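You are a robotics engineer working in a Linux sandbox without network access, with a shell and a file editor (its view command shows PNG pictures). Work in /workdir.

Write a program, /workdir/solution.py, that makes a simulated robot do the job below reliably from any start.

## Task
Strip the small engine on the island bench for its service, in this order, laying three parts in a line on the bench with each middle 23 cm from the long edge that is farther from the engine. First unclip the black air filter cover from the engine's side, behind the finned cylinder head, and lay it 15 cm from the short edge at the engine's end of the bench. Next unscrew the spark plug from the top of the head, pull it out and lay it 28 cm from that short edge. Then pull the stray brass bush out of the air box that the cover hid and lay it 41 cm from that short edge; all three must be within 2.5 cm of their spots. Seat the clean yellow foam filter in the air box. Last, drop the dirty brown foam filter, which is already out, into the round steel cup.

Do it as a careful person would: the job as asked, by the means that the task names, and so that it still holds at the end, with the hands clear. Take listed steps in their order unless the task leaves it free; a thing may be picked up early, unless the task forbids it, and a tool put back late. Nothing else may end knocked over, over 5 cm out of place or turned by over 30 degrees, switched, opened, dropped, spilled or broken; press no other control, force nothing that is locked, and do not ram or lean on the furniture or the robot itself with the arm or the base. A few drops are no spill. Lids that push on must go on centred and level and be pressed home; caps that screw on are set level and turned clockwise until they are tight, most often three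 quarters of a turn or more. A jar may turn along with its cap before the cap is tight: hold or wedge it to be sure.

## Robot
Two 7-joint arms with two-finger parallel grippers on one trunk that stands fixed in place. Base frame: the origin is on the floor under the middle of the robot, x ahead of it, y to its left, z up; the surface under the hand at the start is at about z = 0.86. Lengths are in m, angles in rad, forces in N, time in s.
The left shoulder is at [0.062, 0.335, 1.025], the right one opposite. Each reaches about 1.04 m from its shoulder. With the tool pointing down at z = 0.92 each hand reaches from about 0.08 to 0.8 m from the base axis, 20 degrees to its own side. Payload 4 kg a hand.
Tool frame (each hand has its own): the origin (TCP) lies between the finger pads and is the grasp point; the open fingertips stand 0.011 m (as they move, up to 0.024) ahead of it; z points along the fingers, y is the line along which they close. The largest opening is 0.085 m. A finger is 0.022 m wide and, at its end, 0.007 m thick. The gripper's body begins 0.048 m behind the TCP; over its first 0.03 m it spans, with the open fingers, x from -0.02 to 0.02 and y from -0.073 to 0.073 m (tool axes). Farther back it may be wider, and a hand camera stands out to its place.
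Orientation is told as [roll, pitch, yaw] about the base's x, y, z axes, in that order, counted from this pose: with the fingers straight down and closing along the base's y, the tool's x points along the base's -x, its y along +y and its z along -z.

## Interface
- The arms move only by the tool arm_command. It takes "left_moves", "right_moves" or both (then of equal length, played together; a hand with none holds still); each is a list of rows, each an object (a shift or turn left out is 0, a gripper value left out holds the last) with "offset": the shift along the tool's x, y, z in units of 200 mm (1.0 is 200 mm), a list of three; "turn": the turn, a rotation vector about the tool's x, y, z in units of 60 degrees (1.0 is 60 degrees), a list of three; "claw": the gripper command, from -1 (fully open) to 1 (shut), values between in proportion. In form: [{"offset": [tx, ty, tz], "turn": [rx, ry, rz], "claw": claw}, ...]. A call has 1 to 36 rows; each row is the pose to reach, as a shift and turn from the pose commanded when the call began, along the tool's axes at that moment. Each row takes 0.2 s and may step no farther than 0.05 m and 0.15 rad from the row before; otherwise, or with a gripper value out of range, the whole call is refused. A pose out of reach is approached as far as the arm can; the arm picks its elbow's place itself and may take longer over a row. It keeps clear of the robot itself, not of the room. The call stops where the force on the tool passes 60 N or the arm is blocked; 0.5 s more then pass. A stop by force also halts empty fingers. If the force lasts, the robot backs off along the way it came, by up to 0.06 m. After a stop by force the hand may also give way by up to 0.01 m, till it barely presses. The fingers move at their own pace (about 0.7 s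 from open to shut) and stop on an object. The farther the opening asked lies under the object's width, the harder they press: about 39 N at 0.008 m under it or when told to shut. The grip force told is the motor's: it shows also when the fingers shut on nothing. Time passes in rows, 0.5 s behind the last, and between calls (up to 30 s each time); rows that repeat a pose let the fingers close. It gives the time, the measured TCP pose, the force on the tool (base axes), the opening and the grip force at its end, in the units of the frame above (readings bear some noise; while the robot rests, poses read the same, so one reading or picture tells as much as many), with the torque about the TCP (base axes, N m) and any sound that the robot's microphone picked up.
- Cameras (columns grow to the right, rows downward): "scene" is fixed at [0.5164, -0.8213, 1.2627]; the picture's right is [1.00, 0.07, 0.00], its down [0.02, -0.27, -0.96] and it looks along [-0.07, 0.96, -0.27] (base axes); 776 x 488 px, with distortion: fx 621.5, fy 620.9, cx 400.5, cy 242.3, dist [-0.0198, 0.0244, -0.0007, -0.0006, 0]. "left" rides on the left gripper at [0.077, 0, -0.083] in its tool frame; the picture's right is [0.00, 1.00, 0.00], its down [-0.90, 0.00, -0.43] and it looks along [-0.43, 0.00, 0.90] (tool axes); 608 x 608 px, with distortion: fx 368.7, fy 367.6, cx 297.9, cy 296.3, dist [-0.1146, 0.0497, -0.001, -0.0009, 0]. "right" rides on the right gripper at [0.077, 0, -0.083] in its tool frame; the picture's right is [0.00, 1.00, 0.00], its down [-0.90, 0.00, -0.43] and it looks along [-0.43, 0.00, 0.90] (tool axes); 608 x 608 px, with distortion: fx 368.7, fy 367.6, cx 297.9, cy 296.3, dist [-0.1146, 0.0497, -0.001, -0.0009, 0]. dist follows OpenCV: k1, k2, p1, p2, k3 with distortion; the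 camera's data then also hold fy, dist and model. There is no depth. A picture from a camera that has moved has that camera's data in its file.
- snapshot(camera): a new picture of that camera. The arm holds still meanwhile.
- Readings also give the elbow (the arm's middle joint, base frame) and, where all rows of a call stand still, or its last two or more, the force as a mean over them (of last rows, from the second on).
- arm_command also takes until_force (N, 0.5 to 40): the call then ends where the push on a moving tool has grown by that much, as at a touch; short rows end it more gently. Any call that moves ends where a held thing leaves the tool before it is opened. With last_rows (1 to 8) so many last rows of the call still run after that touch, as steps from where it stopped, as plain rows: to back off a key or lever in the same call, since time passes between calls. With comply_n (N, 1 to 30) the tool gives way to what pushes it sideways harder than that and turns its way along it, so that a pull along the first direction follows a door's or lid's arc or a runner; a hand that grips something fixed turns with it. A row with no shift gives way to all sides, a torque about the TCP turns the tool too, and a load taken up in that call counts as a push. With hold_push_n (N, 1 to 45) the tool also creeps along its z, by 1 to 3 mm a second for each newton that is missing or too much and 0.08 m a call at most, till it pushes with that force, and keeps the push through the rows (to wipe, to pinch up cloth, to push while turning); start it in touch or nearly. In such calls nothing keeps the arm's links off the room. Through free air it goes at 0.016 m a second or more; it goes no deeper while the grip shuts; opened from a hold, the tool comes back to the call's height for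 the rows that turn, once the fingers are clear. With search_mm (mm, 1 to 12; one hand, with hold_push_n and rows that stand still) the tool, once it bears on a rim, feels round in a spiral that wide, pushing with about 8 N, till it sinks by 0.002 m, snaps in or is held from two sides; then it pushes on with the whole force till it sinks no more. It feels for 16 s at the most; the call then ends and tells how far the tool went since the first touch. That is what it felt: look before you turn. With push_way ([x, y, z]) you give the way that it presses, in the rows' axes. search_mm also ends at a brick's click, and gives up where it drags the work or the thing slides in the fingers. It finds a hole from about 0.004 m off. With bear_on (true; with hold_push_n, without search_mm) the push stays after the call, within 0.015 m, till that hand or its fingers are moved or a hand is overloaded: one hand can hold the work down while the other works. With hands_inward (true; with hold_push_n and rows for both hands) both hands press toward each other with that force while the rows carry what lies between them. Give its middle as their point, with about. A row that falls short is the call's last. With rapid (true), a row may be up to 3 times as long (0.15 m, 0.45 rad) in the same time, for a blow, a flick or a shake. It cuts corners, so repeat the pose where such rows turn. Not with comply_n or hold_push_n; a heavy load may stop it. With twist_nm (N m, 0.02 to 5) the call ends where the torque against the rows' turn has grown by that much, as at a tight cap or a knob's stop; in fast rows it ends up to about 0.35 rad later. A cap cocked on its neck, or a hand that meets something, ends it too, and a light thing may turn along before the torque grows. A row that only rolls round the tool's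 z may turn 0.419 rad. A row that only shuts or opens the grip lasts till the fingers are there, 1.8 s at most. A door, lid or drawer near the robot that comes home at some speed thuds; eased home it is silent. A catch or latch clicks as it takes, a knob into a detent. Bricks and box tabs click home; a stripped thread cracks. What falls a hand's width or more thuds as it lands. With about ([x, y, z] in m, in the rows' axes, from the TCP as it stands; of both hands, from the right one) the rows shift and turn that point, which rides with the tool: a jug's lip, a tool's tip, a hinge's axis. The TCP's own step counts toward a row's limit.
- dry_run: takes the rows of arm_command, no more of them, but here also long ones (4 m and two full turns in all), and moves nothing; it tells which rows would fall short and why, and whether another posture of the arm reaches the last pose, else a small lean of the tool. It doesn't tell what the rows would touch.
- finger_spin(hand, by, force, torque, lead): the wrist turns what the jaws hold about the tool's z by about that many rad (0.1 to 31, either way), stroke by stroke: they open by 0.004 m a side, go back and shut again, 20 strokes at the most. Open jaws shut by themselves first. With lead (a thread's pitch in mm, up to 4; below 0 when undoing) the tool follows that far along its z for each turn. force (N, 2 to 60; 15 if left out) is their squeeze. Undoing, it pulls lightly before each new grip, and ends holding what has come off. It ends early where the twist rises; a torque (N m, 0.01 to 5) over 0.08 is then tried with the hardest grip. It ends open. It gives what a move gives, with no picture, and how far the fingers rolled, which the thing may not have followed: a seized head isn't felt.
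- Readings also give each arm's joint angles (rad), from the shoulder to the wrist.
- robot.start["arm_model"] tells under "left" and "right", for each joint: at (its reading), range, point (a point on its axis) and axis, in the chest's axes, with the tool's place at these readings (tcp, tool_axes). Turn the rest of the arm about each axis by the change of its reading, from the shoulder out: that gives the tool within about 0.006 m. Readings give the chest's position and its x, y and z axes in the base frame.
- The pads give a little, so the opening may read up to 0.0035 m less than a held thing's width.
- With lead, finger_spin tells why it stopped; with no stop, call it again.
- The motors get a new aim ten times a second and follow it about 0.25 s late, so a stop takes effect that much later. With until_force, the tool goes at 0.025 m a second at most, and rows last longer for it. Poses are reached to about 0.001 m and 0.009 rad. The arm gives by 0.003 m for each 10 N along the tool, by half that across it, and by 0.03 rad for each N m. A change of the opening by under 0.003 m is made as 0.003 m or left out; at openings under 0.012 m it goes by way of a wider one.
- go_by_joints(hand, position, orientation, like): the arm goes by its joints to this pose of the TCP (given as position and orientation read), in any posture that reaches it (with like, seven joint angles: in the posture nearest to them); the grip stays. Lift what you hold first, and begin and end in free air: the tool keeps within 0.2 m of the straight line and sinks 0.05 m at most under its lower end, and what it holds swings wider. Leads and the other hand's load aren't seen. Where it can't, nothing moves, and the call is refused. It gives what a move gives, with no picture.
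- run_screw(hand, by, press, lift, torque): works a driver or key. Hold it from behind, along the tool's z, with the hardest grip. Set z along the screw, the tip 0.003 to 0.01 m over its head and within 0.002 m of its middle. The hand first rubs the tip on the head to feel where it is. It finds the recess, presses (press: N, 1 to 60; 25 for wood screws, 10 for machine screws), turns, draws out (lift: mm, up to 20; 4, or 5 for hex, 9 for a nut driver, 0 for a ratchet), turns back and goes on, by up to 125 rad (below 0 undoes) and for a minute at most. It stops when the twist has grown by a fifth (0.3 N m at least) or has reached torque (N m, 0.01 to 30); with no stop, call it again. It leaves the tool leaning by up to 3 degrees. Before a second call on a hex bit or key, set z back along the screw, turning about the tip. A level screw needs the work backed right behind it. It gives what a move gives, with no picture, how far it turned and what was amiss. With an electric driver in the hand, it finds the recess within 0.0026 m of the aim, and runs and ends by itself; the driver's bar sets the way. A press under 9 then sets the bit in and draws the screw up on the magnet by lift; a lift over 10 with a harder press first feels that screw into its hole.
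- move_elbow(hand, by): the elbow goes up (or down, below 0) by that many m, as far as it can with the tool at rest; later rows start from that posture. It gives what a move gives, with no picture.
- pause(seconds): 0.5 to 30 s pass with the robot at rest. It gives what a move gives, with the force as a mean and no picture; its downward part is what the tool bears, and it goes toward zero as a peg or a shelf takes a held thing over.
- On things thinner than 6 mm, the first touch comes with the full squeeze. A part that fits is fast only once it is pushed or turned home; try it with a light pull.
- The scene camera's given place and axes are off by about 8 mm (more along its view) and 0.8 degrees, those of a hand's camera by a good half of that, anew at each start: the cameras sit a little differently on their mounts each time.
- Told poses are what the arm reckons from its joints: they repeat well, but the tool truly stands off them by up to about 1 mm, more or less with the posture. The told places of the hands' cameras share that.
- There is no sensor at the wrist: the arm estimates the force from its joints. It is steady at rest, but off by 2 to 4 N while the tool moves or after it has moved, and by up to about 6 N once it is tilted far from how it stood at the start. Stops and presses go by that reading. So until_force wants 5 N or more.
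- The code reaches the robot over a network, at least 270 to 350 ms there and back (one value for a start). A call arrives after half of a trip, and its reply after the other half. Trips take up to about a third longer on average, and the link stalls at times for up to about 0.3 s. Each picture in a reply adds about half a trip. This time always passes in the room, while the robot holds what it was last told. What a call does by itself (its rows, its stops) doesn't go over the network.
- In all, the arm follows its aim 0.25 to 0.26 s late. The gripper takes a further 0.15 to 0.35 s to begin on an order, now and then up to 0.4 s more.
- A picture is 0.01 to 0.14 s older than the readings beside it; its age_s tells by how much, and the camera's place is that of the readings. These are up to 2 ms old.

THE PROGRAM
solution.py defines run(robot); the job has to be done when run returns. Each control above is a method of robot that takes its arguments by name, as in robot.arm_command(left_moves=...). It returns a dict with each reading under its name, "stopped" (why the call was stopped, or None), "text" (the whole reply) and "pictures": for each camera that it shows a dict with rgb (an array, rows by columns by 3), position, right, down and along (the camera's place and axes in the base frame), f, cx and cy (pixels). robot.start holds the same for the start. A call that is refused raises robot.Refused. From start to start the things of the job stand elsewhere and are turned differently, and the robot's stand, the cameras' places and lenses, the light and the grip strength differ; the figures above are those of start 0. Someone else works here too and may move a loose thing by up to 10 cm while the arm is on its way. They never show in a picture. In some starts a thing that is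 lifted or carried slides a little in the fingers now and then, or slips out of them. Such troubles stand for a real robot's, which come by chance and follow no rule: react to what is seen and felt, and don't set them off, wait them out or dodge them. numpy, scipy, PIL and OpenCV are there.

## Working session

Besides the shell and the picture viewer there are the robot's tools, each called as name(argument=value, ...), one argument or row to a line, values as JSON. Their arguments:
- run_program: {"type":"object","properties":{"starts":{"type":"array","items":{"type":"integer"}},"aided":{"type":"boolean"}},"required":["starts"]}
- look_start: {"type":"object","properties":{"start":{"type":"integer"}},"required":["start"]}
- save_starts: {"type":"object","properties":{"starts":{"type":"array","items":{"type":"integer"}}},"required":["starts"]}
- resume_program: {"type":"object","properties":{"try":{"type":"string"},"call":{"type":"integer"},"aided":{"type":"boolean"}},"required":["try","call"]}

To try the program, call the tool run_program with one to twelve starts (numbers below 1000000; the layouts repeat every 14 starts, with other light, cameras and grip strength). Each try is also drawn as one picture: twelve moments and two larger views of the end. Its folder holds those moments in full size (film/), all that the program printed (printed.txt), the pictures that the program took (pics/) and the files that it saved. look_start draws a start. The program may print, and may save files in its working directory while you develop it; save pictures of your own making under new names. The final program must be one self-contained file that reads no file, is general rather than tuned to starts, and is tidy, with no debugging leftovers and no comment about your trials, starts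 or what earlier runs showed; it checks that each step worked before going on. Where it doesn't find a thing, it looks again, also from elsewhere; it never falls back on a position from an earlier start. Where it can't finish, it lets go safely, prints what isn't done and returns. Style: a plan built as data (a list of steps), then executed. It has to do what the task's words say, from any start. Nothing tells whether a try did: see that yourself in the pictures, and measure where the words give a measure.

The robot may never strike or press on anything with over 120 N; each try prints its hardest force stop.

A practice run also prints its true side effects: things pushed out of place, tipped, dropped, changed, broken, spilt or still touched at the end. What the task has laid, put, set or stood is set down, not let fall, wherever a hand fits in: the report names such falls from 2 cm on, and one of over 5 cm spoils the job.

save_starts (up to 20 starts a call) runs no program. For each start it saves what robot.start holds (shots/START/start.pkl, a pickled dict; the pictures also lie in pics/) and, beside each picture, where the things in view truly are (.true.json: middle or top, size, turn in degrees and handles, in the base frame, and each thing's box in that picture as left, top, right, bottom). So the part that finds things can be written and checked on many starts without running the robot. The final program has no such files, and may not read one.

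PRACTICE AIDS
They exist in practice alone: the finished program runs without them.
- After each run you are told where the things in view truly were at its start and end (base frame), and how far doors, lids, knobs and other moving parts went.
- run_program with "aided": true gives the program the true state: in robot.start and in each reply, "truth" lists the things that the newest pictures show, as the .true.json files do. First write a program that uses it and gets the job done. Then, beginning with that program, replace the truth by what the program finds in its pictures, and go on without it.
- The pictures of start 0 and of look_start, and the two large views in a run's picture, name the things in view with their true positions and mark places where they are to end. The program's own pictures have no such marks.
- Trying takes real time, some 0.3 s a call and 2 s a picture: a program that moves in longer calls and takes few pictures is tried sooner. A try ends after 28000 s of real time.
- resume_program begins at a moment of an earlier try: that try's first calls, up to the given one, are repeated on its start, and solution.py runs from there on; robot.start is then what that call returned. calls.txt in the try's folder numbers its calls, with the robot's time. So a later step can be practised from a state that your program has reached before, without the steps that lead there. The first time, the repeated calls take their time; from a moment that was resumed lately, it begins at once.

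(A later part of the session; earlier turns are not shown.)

run_program(
  starts=[221,222,223,224,225,226,227],
)

```text
start 221: the program ran to its end; ended at 431 s after 217 calls; force stops 1, the hardest at 60 N; side effects: nut bin was pushed out of place; picture: runs/026_start221/film.png
truly, at the start (base frame, m): air filter cover middle [0.58, 0.355, 1.036], turned 0.0 degrees; island bench top top [1.05, 0.12, 0.86], turned 0.0 degrees; sooty spark plug middle [0.47, 0.32, 1.067], turned 0.0 degrees; new foam air filter middle [0.37, 0.1, 0.872]; engine air box top [0.58, 0.355, 0.989], turned 0.0 degrees; dirty foam air filter middle [0.77, -0.15, 0.872]; steel parts cup middle [0.337, -0.17, 0.885], turned -11.0 degrees; back left head bolt middle [0.426, 0.364, 1.051], turned to 240.0 degrees (shut 0.0, open 240.0); back right head bolt middle [0.514, 0.364, 1.051], turned to 240.0 degrees (shut 0.0, open 240.0); front left head bolt middle [0.426, 0.276, 1.051], turned to 150.0 degrees (shut 0.0, open 240.0); engine flywheel middle [0.378, 0.32, 0.937], turned to 0.0 degrees (shut 0.0, open 360.0)
truly, at the end (base frame, m): air filter cover middle [0.401, -0.05, 0.876], turned 0.0 degrees; sooty spark plug middle [0.534, -0.05, 0.87], turned 170.0 degrees; bronze bush middle [0.661, -0.05, 0.866], turned 146.0 degrees; new foam air filter middle [0.577, 0.354, 1.001]; engine air box top [0.58, 0.355, 0.989], turned 0.0 degrees; dirty foam air filter middle [0.337, -0.17, 0.875]; steel parts cup middle [0.337, -0.17, 0.885], turned -11.0 degrees; back left head bolt middle [0.426, 0.364, 1.051], turned to 240.0 degrees (shut 0.0, open 240.0); back right head bolt middle [0.514, 0.364, 1.051], turned to 240.0 degrees (shut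 0.0, open 240.0); front left head bolt middle [0.426, 0.276, 1.051], turned to 150.0 degrees (shut 0.0, open 240.0); front right head bolt middle [0.514, 0.276, 1.051], turned to 150.0 degrees (shut 0.0, open 240.0); engine flywheel middle [0.378, 0.319, 0.937], turned to 12.8 degrees (shut 0.0, open 360.0); oil filler cap middle [0.558, 0.265, 0.991], turned 0.0 degrees
truly, parts that move: back left head bolt turns from 0 (shut) to 240 (open) degrees: 240 at the start, 240 to 240 on the way, 240 at the end; back right head bolt turns from 0 (shut) to 240 (open) degrees: 240 at the start, 240 to 240 on the way, 240 at the end; front left head bolt turns from 0 (shut) to 240 (open) degrees: 150 at the start, 150 to 150 on the way, 150 at the end; engine flywheel turns from 0 (shut) to 360 (open) degrees: 0 at the start, 0 to 12.8 on the way, 12.8 at the end; front right head bolt turns from 0 (shut) to 240 (open) degrees: 150 at the start, 150 to 150 on the way, 150 at the end; front left wheel nut turns from 0 (shut) to 240 (open) degrees: 150 at the start, 150 to 150 on the way, 150 at the end; back left wheel nut turns from 0 (shut) to 240 (open) degrees: 240 at the start, 240 to 240 on the way, 240 at the end; front right wheel nut turns from 0 (shut) to 240 (open) degrees: 240 at the start, 240 to 240 on the way, 240 at the end
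unscrew the spark plug and lay it on its spot: the spark plug slipped out of the fingers
unscrew the spark plug and lay it on its spot: something is in the hand's way
unscrew the spark plug and lay it on its spot: the left arm did not arrive: stopped in row 2 (left hand): the force on the tool passed its limit at 60 N (the readings are from after the stop); the commanded pose is now the measured one
unscrew the spark plug and lay it on its spot: something is in the hand's way
unscrew the spark plug and lay it on its spot: something is in the hand's way
The job is done.

start 222: the program ran to its end; ended at 321 s after 164 calls; force stops 0; side effects: none; picture: runs/026_start222/film.png
truly, at the start (base frame, m): air filter cover middle [0.53, 0.305, 1.036], turned 0.0 degrees; island bench top top [1.0, 0.07, 0.86], turned 0.0 degrees; sooty spark plug middle [0.42, 0.27, 1.067], turned 0.0 degrees; new foam air filter middle [0.32, 0.05, 0.872]; engine air box top [0.53, 0.305, 0.989], turned 0.0 degrees; dirty foam air filter middle [0.72, -0.2, 0.872]; steel parts cup middle [0.464, -0.265, 0.885], turned 167.0 degrees; front left head bolt middle [0.376, 0.226, 1.051], turned to 150.0 degrees (shut 0.0, open 240.0); front right head bolt middle [0.464, 0.226, 1.051], turned to 150.0 degrees (shut 0.0, open 240.0); back left head bolt middle [0.376, 0.314, 1.051], turned to 240.0 degrees (shut 0.0, open 240.0); back right head bolt middle [0.464, 0.314, 1.051], turned to 240.0 degrees (shut 0.0, open 240.0); oil filler cap middle [0.508, 0.215, 0.991], turned 0.0 degrees; engine flywheel middle [0.328, 0.27, 0.937], turned to 0.0 degrees (shut 0.0, open 360.0); nut bin middle [0.24, 0.17, 0.88], turned 180.0 degrees; hex nut middle [0.24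, 0.172, 0.868], turned -160.0 degrees; hex nut middle [0.24, 0.205, 0.868], turned 180.0 degrees
truly, at the end (base frame, m): air filter cover middle [0.351, -0.101, 0.876], turned 0.0 degrees; sooty spark plug middle [0.475, -0.098, 0.87], turned 168.0 degrees; bronze bush middle [0.612, -0.102, 0.866], turned 145.0 degrees; new foam air filter middle [0.531, 0.306, 1.001]; engine air box top [0.53, 0.305, 0.989], turned 0.0 degrees; dirty foam air filter middle [0.463, -0.263, 0.875]; steel parts cup middle [0.464, -0.265, 0.885], turned 167.0 degrees; back left head bolt middle [0.376, 0.314, 1.051], turned to 240.0 degrees (shut 0.0, open 240.0); back right head bolt middle [0.464, 0.314, 1.051], turned to 240.0 degrees (shut 0.0, open 240.0); front left head bolt middle [0.376, 0.226, 1.051], turned to 150.0 degrees (shut 0.0, open 240.0); front right head bolt middle [0.464, 0.226, 1.051], turned to 150.0 degrees (shut 0.0, open 240.0); engine flywheel middle [0.328, 0.27, 0.937], turned to 0.0 degrees (shut 0.0, open 360.0); oil filler cap middle [0.508, 0.215, 0.991], turned 0.0 degrees; hex nut middle [0.24, 0.205, 0.868], turned 180.0 degrees
truly, parts that move: front left head bolt turns from 0 (shut) to 240 (open) degrees: 150 at the start, 150 to 150 on the way, 150 at the end; front right head bolt turns from 0 (shut) to 240 (open) degrees: 150 at the start, 150 to 150 on the way, 150 at the end; back left head bolt turns from 0 (shut) to 240 (open) degrees: 240 at the start, 240 to 240 on the way, 240 at the end; back right head bolt turns from 0 (shut) to 240 (open) degrees: 240 at the start, 240 to 240 on the way, 240 at the end; engine flywheel turns from 0 (shut) to 360 (open) degrees: 0 at the start, 0 to 0 on the way, 0 at the end; front left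 wheel nut turns from 0 (shut) to 240 (open) degrees: 150 at the start, 150 to 150 on the way, 150 at the end; back left wheel nut turns from 0 (shut) to 240 (open) degrees: 240 at the start, 240 to 240 on the way, 240 at the end; front right wheel nut turns from 0 (shut) to 240 (open) degrees: 240 at the start, 240 to 240 on the way, 240 at the end
The job is done.

start 223: the program ran to its end; ended at 329 s after 166 calls; force stops 0; side effects: none; picture: runs/026_start223/film.png
truly, at the start (base frame, m): air filter cover middle [0.53, 0.355, 1.036], turned 0.0 degrees; island bench top top [1.0, 0.12, 0.86], turned 0.0 degrees; sooty spark plug middle [0.42, 0.32, 1.067], turned 0.0 degrees; new foam air filter middle [0.32, 0.1, 0.872]; engine air box top [0.53, 0.355, 0.989], turned 0.0 degrees; dirty foam air filter middle [0.72, -0.15, 0.872]; steel parts cup middle [0.554, -0.183, 0.885], turned 132.0 degrees; front left head bolt middle [0.376, 0.276, 1.051], turned to 150.0 degrees (shut 0.0, open 240.0); back left head bolt middle [0.376, 0.364, 1.051], turned to 240.0 degrees (shut 0.0, open 240.0); front right head bolt middle [0.464, 0.276, 1.051], turned to 150.0 degrees (shut 0.0, open 240.0); back right head bolt middle [0.464, 0.364, 1.051], turned to 240.0 degrees (shut 0.0, open 240.0); engine flywheel middle [0.328, 0.32, 0.937], turned to 0.0 degrees (shut 0.0, open 360.0); oil filler cap middle [0.508, 0.265, 0.991], turned 0.0 degrees; nut bin middle [0.24, 0.22, 0.88], turned 180.0 degrees; hex nut middle [0.24, 0.222, 0.868], turned -160.0 degrees; hex nut middle [0.24, 0.189, 0.868], turned -140.0 degrees
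truly, at the end (base frame, m): air filter cover middle [0.351, -0.049, 0.876], turned 0.0 degrees; sooty spark plug middle [0.476, -0.046, 0.87], turned 167.0 degrees; bronze bush middle [0.612, -0.05, 0.866], turned 142.0 degrees; new foam air filter middle [0.529, 0.356, 1.001]; engine air box top [0.53, 0.355, 0.989], turned 0.0 degrees; dirty foam air filter middle [0.555, -0.184, 0.875]; steel parts cup middle [0.554, -0.183, 0.885], turned 132.0 degrees; back left head bolt middle [0.376, 0.364, 1.051], turned to 240.0 degrees (shut 0.0, open 240.0); back right head bolt middle [0.464, 0.364, 1.051], turned to 240.0 degrees (shut 0.0, open 240.0); front left head bolt middle [0.376, 0.276, 1.051], turned to 150.0 degrees (shut 0.0, open 240.0); front right head bolt middle [0.464, 0.276, 1.051], turned to 150.0 degrees (shut 0.0, open 240.0); engine flywheel middle [0.328, 0.32, 0.937], turned to 0.0 degrees (shut 0.0, open 360.0); oil filler cap middle [0.508, 0.265, 0.991], turned 0.0 degrees; nut bin middle [0.24, 0.22, 0.88], turned 180.0 degrees
truly, parts that move: front left head bolt turns from 0 (shut) to 240 (open) degrees: 150 at the start, 150 to 150 on the way, 150 at the end; back left head bolt turns from 0 (shut) to 240 (open) degrees: 240 at the start, 240 to 240 on the way, 240 at the end; front right head bolt turns from 0 (shut) to 240 (open) degrees: 150 at the start, 150 to 150 on the way, 150 at the end; back right head bolt turns from 0 (shut) to 240 (open) degrees: 240 at the start, 240 to 240 on the way, 240 at the end; engine flywheel turns from 0 (shut) to 360 (open) degrees: 0 at the start, 0 to 0 on the way, 0 at the end; front left wheel nut turns from 0 (shut) to 240 (open) degrees: 150 at the start, 150 to 150 on the way, 150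 at the end; back left wheel nut turns from 0 (shut) to 240 (open) degrees: 240 at the start, 240 to 240 on the way, 240 at the end; front right wheel nut turns from 0 (shut) to 240 (open) degrees: 240 at the start, 240 to 240 on the way, 240 at the end
The job is done.

start 224: the program ran to its end; ended at 331 s after 169 calls; force stops 0; side effects: none; picture: runs/026_start224/film.png
truly, at the start (base frame, m): air filter cover middle [0.58, 0.305, 1.036], turned 0.0 degrees; island bench top top [1.05, 0.07, 0.86], turned 0.0 degrees; sooty spark plug middle [0.47, 0.27, 1.067], turned 0.0 degrees; new foam air filter middle [0.37, 0.05, 0.872]; engine air box top [0.58, 0.305, 0.989], turned 0.0 degrees; dirty foam air filter middle [0.77, -0.2, 0.872]; steel parts cup middle [0.659, -0.194, 0.885], turned -143.0 degrees; front left head bolt middle [0.426, 0.226, 1.051], turned to 150.0 degrees (shut 0.0, open 240.0); back left head bolt middle [0.426, 0.314, 1.051], turned to 240.0 degrees (shut 0.0, open 240.0); front right head bolt middle [0.514, 0.226, 1.051], turned to 150.0 degrees (shut 0.0, open 240.0); back right head bolt middle [0.514, 0.314, 1.051], turned to 240.0 degrees (shut 0.0, open 240.0); engine flywheel middle [0.378, 0.27, 0.937], turned to 0.0 degrees (shut 0.0, open 360.0); oil filler cap middle [0.558, 0.215, 0.991], turned 0.0 degrees; nut bin middle [0.29, 0.17, 0.88], turned 180.0 degrees; hex nut middle [0.29, 0.139, 0.868], turned -140.0 degrees; hex nut middle [0.29, 0.172, 0.868], turned -160.0 degrees
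truly, at the end (base frame, m): air filter cover middle [0.403, -0.099, 0.876], turned 0.0 degrees; sooty spark plug middle [0.526, -0.095, 0.87], turned 170.0 degrees; new foam air filter middle [0.584, 0.305, 1.001]; engine air box top [0.58, 0.305, 0.989], turned 0.0 degrees; dirty foam air filter middle [0.659, -0.194, 0.875]; steel parts cup middle [0.659, -0.194, 0.885], turned -143.0 degrees; back left head bolt middle [0.426, 0.314, 1.051], turned to 240.0 degrees (shut 0.0, open 240.0); back right head bolt middle [0.514, 0.314, 1.051], turned to 240.0 degrees (shut 0.0, open 240.0); front left head bolt middle [0.426, 0.226, 1.051], turned to 150.0 degrees (shut 0.0, open 240.0); front right head bolt middle [0.514, 0.226, 1.051], turned to 150.0 degrees (shut 0.0, open 240.0); engine flywheel middle [0.378, 0.27, 0.937], turned to 0.0 degrees (shut 0.0, open 360.0); oil filler cap middle [0.558, 0.215, 0.991], turned 0.0 degrees; hex nut middle [0.29, 0.205, 0.868], turned 180.0 degrees; nut bin middle [0.29, 0.17, 0.88], turned 180.0 degrees
truly, parts that move: front left head bolt turns from 0 (shut) to 240 (open) degrees: 150 at the start, 150 to 150 on the way, 150 at the end; back left head bolt turns from 0 (shut) to 240 (open) degrees: 240 at the start, 240 to 240 on the way, 240 at the end; front right head bolt turns from 0 (shut) to 240 (open) degrees: 150 at the start, 150 to 150 on the way, 150 at the end; back right head bolt turns from 0 (shut) to 240 (open) degrees: 240 at the start, 240 to 240 on the way, 240 at the end; engine flywheel turns from 0 (shut) to 360 (open) degrees: 0 at the start, 0 to 0 on the way, 0 at the end; front left wheel nut turns from 0 (shut) to 240 (open) degrees: 150 at the start, 150 to 150 on the way, 150 at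 the end; back left wheel nut turns from 0 (shut) to 240 (open) degrees: 240 at the start, 240 to 240 on the way, 240 at the end; front right wheel nut turns from 0 (shut) to 240 (open) degrees: 240 at the start, 240 to 240 on the way, 240 at the end
The job is done.

start 225: the program ran to its end; ended at 321 s after 164 calls; force stops 0; side effects: none; picture: runs/026_start225/film.png
truly, at the start (base frame, m): air filter cover middle [0.58, 0.405, 1.036], turned 0.0 degrees; island bench top top [1.05, 0.17, 0.86], turned 0.0 degrees; sooty spark plug middle [0.47, 0.37, 1.067], turned 0.0 degrees; new foam air filter middle [0.37, 0.15, 0.872]; engine air box top [0.58, 0.405, 0.989], turned 0.0 degrees; dirty foam air filter middle [0.77, -0.1, 0.872]; steel parts cup middle [0.659, -0.179, 0.885], turned 74.0 degrees; back left head bolt middle [0.426, 0.414, 1.051], turned to 240.0 degrees (shut 0.0, open 240.0); back right head bolt middle [0.514, 0.414, 1.051], turned to 240.0 degrees (shut 0.0, open 240.0); front left head bolt middle [0.426, 0.326, 1.051], turned to 150.0 degrees (shut 0.0, open 240.0); engine flywheel middle [0.378, 0.37, 0.937], turned to 0.0 degrees (shut 0.0, open 360.0)
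truly, at the end (base frame, m): air filter cover middle [0.401, -0.001, 0.876], turned 0.0 degrees; sooty spark plug middle [0.523, 0.003, 0.87], turned 178.0 degrees; bronze bush middle [0.662, -0.001, 0.866], turned 143.0 degrees; new foam air filter middle [0.579, 0.406, 1.001]; engine air box top [0.58, 0.405, 0.989], turned 0.0 degrees; dirty foam air filter middle [0.662, -0.178, 0.875]; steel parts cup middle [0.659, -0.179, 0.885], turned 74.0 degrees; back left head bolt middle [0.426, 0.414, 1.051], turned to 240.0 degrees (shut 0.0, open 240.0); front left head bolt middle [0.426, 0.326, 1.051], turned to 150.0 degrees (shut 0.0, open 240.0); back right head bolt middle [0.514, 0.414, 1.051], turned to 240.0 degrees (shut 0.0, open 240.0); front right head bolt middle [0.514, 0.326, 1.051], turned to 150.0 degrees (shut 0.0, open 240.0); engine flywheel middle [0.378, 0.37, 0.937], turned to 0.0 degrees (shut 0.0, open 360.0); oil filler cap middle [0.558, 0.315, 0.991], turned 0.0 degrees; nut bin middle [0.29, 0.27, 0.88], turned 180.0 degrees
truly, parts that move: back left head bolt turns from 0 (shut) to 240 (open) degrees: 240 at the start, 240 to 240 on the way, 240 at the end; back right head bolt turns from 0 (shut) to 240 (open) degrees: 240 at the start, 240 to 240 on the way, 240 at the end; front left head bolt turns from 0 (shut) to 240 (open) degrees: 150 at the start, 150 to 150 on the way, 150 at the end; engine flywheel turns from 0 (shut) to 360 (open) degrees: 0 at the start, 0 to 0 on the way, 0 at the end; front right head bolt turns from 0 (shut) to 240 (open) degrees: 150 at the start, 150 to 150 on the way, 150 at the end; front left wheel nut turns from 0 (shut) to 240 (open) degrees: 150 at the start, 150 to 150 on the way, 150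 at the end; back left wheel nut turns from 0 (shut) to 240 (open) degrees: 240 at the start, 240 to 240 on the way, 240 at the end; front right wheel nut turns from 0 (shut) to 240 (open) degrees: 240 at the start, 240 to 240 on the way, 240 at the end
The job is done.

start 226: the program ran to its end; ended at 320 s after 163 calls; force stops 0; side effects: none; picture: runs/026_start226/film.png
truly, at the start (base frame, m): air filter cover middle [0.63, 0.355, 1.036], turned 0.0 degrees; island bench top top [1.1, 0.12, 0.86], turned 0.0 degrees; sooty spark plug middle [0.52, 0.32, 1.067], turned 0.0 degrees; new foam air filter middle [0.42, 0.1, 0.872]; engine air box top [0.63, 0.355, 0.989], turned 0.0 degrees; dirty foam air filter middle [0.82, -0.15, 0.872]; steel parts cup middle [0.44, -0.175, 0.885], turned 78.0 degrees; back left head bolt middle [0.476, 0.364, 1.051], turned to 240.0 degrees (shut 0.0, open 240.0); back right head bolt middle [0.564, 0.364, 1.051], turned to 240.0 degrees (shut 0.0, open 240.0); front left head bolt middle [0.476, 0.276, 1.051], turned to 150.0 degrees (shut 0.0, open 240.0)
truly, at the end (base frame, m): air filter cover middle [0.449, -0.05, 0.876], turned 0.0 degrees; sooty spark plug middle [0.573, -0.047, 0.87], turned 177.0 degrees; bronze bush middle [0.71, -0.049, 0.866], turned 148.0 degrees; new foam air filter middle [0.628, 0.358, 1.001]; engine air box top [0.63, 0.355, 0.989], turned 0.0 degrees; dirty foam air filter middle [0.44, -0.175, 0.875]; steel parts cup middle [0.44, -0.175, 0.885], turned 78.0 degrees; back left head bolt middle [0.476, 0.364, 1.051], turned to 240.0 degrees (shut 0.0, open 240.0); front left head bolt middle [0.476, 0.276, 1.051], turned to 150.0 degrees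 (shut 0.0, open 240.0); back right head bolt middle [0.564, 0.364, 1.051], turned to 240.0 degrees (shut 0.0, open 240.0); engine flywheel middle [0.428, 0.32, 0.937], turned to 0.0 degrees (shut 0.0, open 360.0); front right head bolt middle [0.564, 0.276, 1.051], turned to 150.0 degrees (shut 0.0, open 240.0); oil filler cap middle [0.608, 0.265, 0.991], turned 0.0 degrees; hex nut middle [0.34, 0.255, 0.868], turned 180.0 degrees; nut bin middle [0.34, 0.22, 0.88], turned 180.0 degrees
truly, parts that move: back left head bolt turns from 0 (shut) to 240 (open) degrees: 240 at the start, 240 to 240 on the way, 240 at the end; back right head bolt turns from 0 (shut) to 240 (open) degrees: 240 at the start, 240 to 240 on the way, 240 at the end; front left head bolt turns from 0 (shut) to 240 (open) degrees: 150 at the start, 150 to 150 on the way, 150 at the end; engine flywheel turns from 0 (shut) to 360 (open) degrees: 0 at the start, 0 to 0 on the way, 0 at the end; front right head bolt turns from 0 (shut) to 240 (open) degrees: 150 at the start, 150 to 150 on the way, 150 at the end; front left wheel nut turns from 0 (shut) to 240 (open) degrees: 150 at the start, 150 to 150 on the way, 150 at the end; back left wheel nut turns from 0 (shut) to 240 (open) degrees: 240 at the start, 240 to 240 on the way, 240 at the end; front right wheel nut turns from 0 (shut) to 240 (open) degrees: 240 at the start, 240 to 240 on the way, 240 at the end
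The job is done.

start 227: the program ran to its end; ended at 341 s after 175 calls; force stops 0; side effects: none; picture: runs/026_start227/film.png
truly, at the start (base frame, m): air filter cover middle [0.53, 0.305, 1.036], turned 0.0 degrees; island bench top top [1.0, 0.07, 0.86], turned 0.0 degrees; sooty spark plug middle [0.42, 0.27, 1.067], turned 0.0 degrees; new foam air filter middle [0.32, 0.05, 0.872]; engine air box top [0.53, 0.305, 0.989], turned 0.0 degrees; dirty foam air filter middle [0.72, -0.2, 0.872]; steel parts cup middle [0.378, -0.23, 0.885], turned -115.0 degrees; front left head bolt middle [0.376, 0.226, 1.051], turned to 150.0 degrees (shut 0.0, open 240.0); front right head bolt middle [0.464, 0.226, 1.051], turned to 150.0 degrees (shut 0.0, open 240.0); back left head bolt middle [0.376, 0.314, 1.051], turned to 240.0 degrees (shut 0.0, open 240.0); back right head bolt middle [0.464, 0.314, 1.051], turned to 240.0 degrees (shut 0.0, open 240.0); oil filler cap middle [0.508, 0.215, 0.991], turned 0.0 degrees; engine flywheel middle [0.328, 0.27, 0.937], turned to 0.0 degrees (shut 0.0, open 360.0); nut bin middle [0.24, 0.17, 0.88], turned 180.0 degrees; hex nut middle [0.24, 0.172, 0.868], turned -160.0 degrees; hex nut middle [0.24, 0.139, 0.868], turned -140.0 degrees
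truly, at the end (base frame, m): air filter cover middle [0.352, -0.099, 0.876], turned 0.0 degrees; island bench top top [1.0, 0.07, 0.86], turned 0.0 degrees; sooty spark plug middle [0.475, -0.097, 0.87], turned 166.0 degrees; bronze bush middle [0.609, -0.095, 0.866], turned 160.0 degrees; new foam air filter middle [0.532, 0.304, 1.001]; engine air box top [0.53, 0.305, 0.989], turned 0.0 degrees; dirty foam air filter middle [0.38, -0.23, 0.875]; steel parts cup middle [0.378, -0.23, 0.885], turned -115.0 degrees; back left head bolt middle [0.376, 0.314, 1.051], turned to 240.0 degrees (shut 0.0, open 240.0); back right head bolt middle [0.464, 0.314, 1.051], turned to 240.0 degrees (shut 0.0, open 240.0); front left head bolt middle [0.376, 0.226, 1.051], turned to 150.0 degrees (shut 0.0, open 240.0); front right head bolt middle [0.464, 0.226, 1.051], turned to 150.0 degrees (shut 0.0, open 240.0); engine flywheel middle [0.328, 0.27, 0.937], turned to 0.0 degrees (shut 0.0, open 360.0); oil filler cap middle [0.508, 0.215, 0.991], turned 0.0 degrees; hex nut middle [0.24, 0.205, 0.868], turned 180.0 degrees
truly, parts that move: front left head bolt turns from 0 (shut) to 240 (open) degrees: 150 at the start, 150 to 150 on the way, 150 at the end; front right head bolt turns from 0 (shut) to 240 (open) degrees: 150 at the start, 150 to 150 on the way, 150 at the end; back left head bolt turns from 0 (shut) to 240 (open) degrees: 240 at the start, 240 to 240 on the way, 240 at the end; back right head bolt turns from 0 (shut) to 240 (open) degrees: 240 at the start, 240 to 240 on the way, 240 at the end; engine flywheel turns from 0 (shut) to 360 (open) degrees: 0 at the start, 0 to 0 on the way, 0 at the end; front left wheel nut turns from 0 (shut) to 240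 (open) degrees: 150 at the start, 150 to 150 on the way, 150 at the end; back left wheel nut turns from 0 (shut) to 240 (open) degrees: 240 at the start, 240 to 240 on the way, 240 at the end; grease gun lever turns from 0 (shut) to 14 (open) degrees: -0 at the start, -0 to -0 on the way, -0 at the end
pull out the brass bush and lay it on its spot: the brass bush slipped out of the fingers
The job is done.
```

```bash
cd /workdir && sed -n 70,135p runs/026_start221/calls.txt | awk '{printf "%s:%s:%s ",$1,$2,substr($4,1,4)}'; echo; ls runs/026_start221/pics/*.png | xargs -n1 basename | tr '\n' ' '; ls runs/026_start224/pics/*.png | xargs -n1 basename | tail -6 | tr '\n' ' '
```

```text
70:153.2:arm_ 71:156.6:arm_ 72:158.1:arm_ 73:159.9:arm_ 74:161.4:arm_ 75:162.4:arm_ 76:166.5:arm_ 77:168.6:arm_ 78:168.9:snap 79:171.2:arm_ 80:171.5:snap 81:174.5:arm_ 82:174.8:snap 83:178.9:arm_ 84:179.3:snap 85:181.4:arm_ 86:182.7:arm_ 87:183.9:arm_ 88:186.0:arm_ 89:189.4:arm_ 90:191.3:arm_ 91:191.6:snap 92:196.3:arm_ 93:196.7:snap 94:198.8:arm_ 95:200.3:arm_ 96:202.2:arm_ 97:205.6:arm_ 98:207.3:arm_ 99:207.6:snap 100:212.3:arm_ 101:212.7:snap 102:214.8:arm_ 103:216.1:arm_ 104:217.5:arm_ 105:219.5:arm_ 106:222.8:arm_ 107:224.4:arm_ 108:224.8:snap 109:229.5:arm_ 110:229.8:snap 111:234.3:arm_ 112:234.7:snap 113:236.6:arm_ 114:239.7:arm_ 115:242.3:arm_ 116:244.6:arm_ 117:248.0:arm_ 118:249.7:arm_ 119:250.0:snap 120:254.7:arm_ 121:255.1:snap 122:257.1:arm_ 123:258.4:arm_ 124:260.8:arm_ 125:266.7:arm_ 126:271.5:arm_ 127:273.2:arm_ 128:274.2:arm_ 129:276.3:arm_ 130:277.7:arm_ 131:279.0:arm_ 132:280.2:arm_ 133:282.9:arm_ 134:284.5:arm_ 135:284.9:snap 
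000_left.png 000_right.png 000_scene.png 001_right.png 008_right.png 011_right.png 015_left.png 017_left.png 020_left.png 024_left.png 027_left.png 049_left.png 102_left.png 104_left.png 106_left.png 109_left.png 117_left.png 119_left.png 126_left.png 129_left.png 137_left.png 139_left.png 141_left.png 150_left.png 152_left.png 168_left.png 170_left.png 187_left.png 189_left.png 191_left.png 197_left.png 211_left.png 215_right.png 217_right.png 220_right.png 222_right.png 227_right.png 229_right.png 231_right.png 243_right.png 247_left.png 249_left.png 251_left.png 253_left.png 256_right.png 190_right.png 193_left.png 195_left.png 197_left.png 200_left.png 203_right.png 
```

```bash
cd /workdir && python3 - <<'P'
from PIL import Image, ImageDraw
f=[f'runs/026_start221/pics/{n}_left.png' for n in ('106','109','119','129','141','152')]+['runs/026_start224/pics/197_left.png']
im=Image.new('RGB',(4*400,800))
for i,x in enumerate(f):
    t=Image.open(x).resize((400,400)); ImageDraw.Draw(t).text((5,5),x[9:],fill=(255,0,0)); im.paste(t,((i%4)*400,(i//4)*400))
im.save('z.png')
P
```

```text
(no output)
```

View /workdir/z.png

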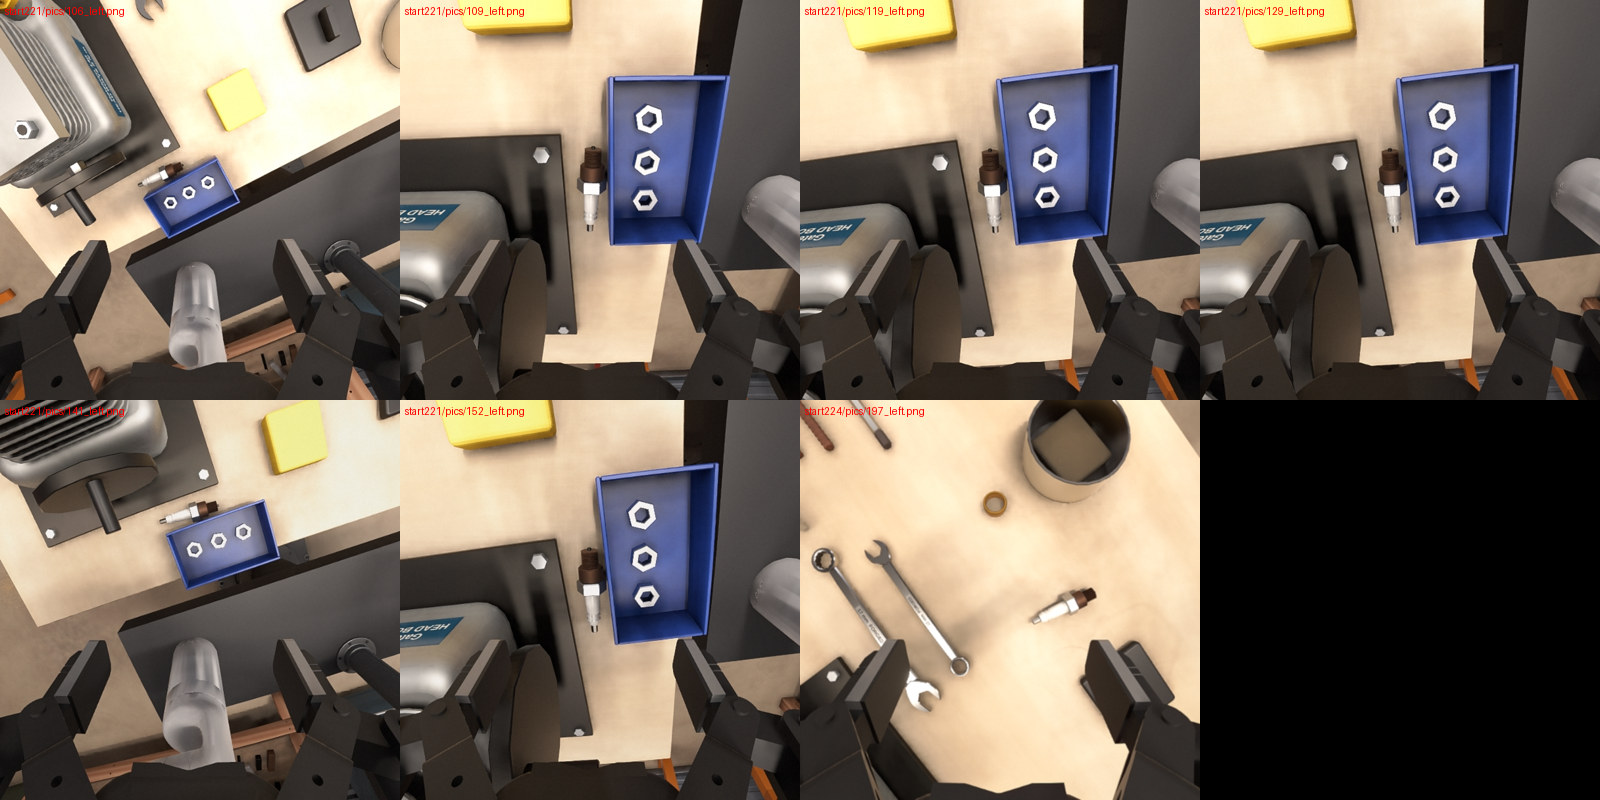

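```bash
cd /workdir && ls runs/026_start221/film; python3 - <<'P'
from PIL import Image, ImageDraw
import glob
f=['runs/026_start221/pics/168_left.png','runs/026_start221/pics/187_left.png']+sorted(glob.glob('runs/026_start221/film/*'))[5:8]
im=Image.new('RGB',(1600,800))
for i,x in enumerate(f):
    t=Image.open(x).convert('RGB'); t=t.resize((400,400)) if i<2 else t.resize((636,400)); ImageDraw.Draw(t).text((5,5),x[9:],fill=(255,0,0)); im.paste(t,[(0,0),(400,0),(800,0),(0,400),(640,400)][i])
im.save('z.png')
P
```

```text
00_0s.png
01_27s.png
02_47s.png
03_71s.png
04_95s.png
05_120s.png
06_146s.png
07_189s.png
08_237s.png
09_298s.png
10_349s.png
11_431s.png
```

View /workdir/z.png

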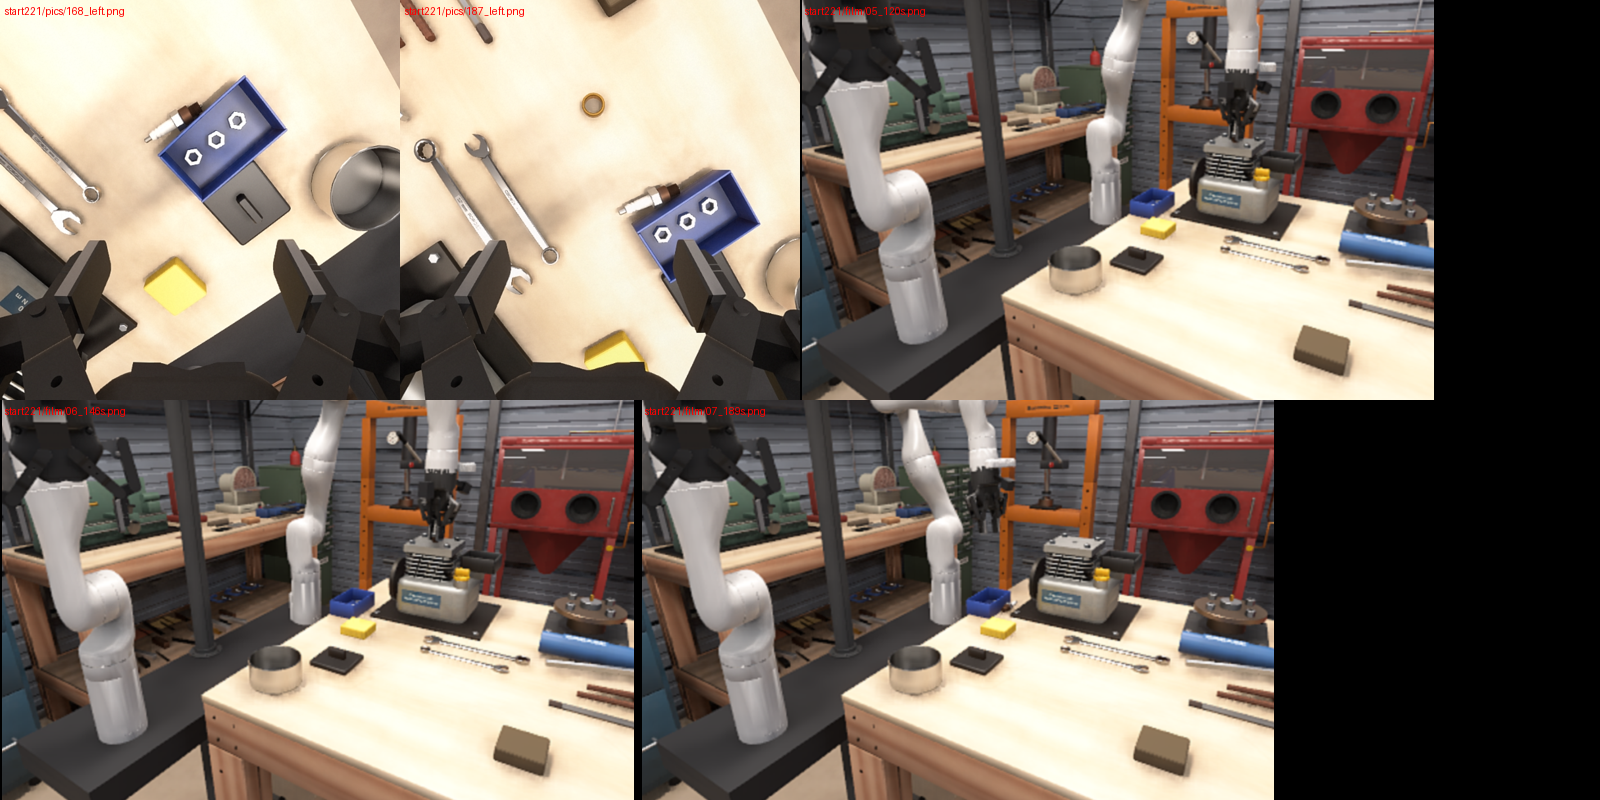

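```bash
cd /workdir; md5sum solution.py; wc -l solution.py dev/vision.py dev/control.py; ls; ls dev; cat dev/build.sh
```

```text
96b5067ea6ce8de16190713faf0048c3  solution.py
 1089 solution.py
  418 dev/vision.py
  671 dev/control.py
 2178 total
dev
m_left.png
m_right.png
m_scene.png
old
pics
runs
shots
solution.py
start0
summ.py
z.png
z1.png
z2.png
build.sh
cal.pkl
cal.py
control.py
control_v1.py
control_v2.py
control_v3.py
conv.py
d2.py
drops.py
ds.py
e1.py
e2.py
e3.py
e4.py
f.sh
geo.py
hook.py
lg.sh
lib.py
mont.py
q.py
s.sh
score.py
show.py
slide.py
solution_14of14.py
t1.py
t2.py
t3.py
t4.py
t5.py
t6.py
t7.py
t8.py
v1.py
vision.py
vision_v1.py
vision_v2.py
vision_v3.py
#!/bin/bash
cd /workdir
if [ "$1" = final ]; then cat dev/vision.py dev/control.py > solution.py; else cat dev/vision.py dev/control.py dev/hook.py $2 > solution.py; fi
python3 -m py_compile solution.py && rm -rf __pycache__
```

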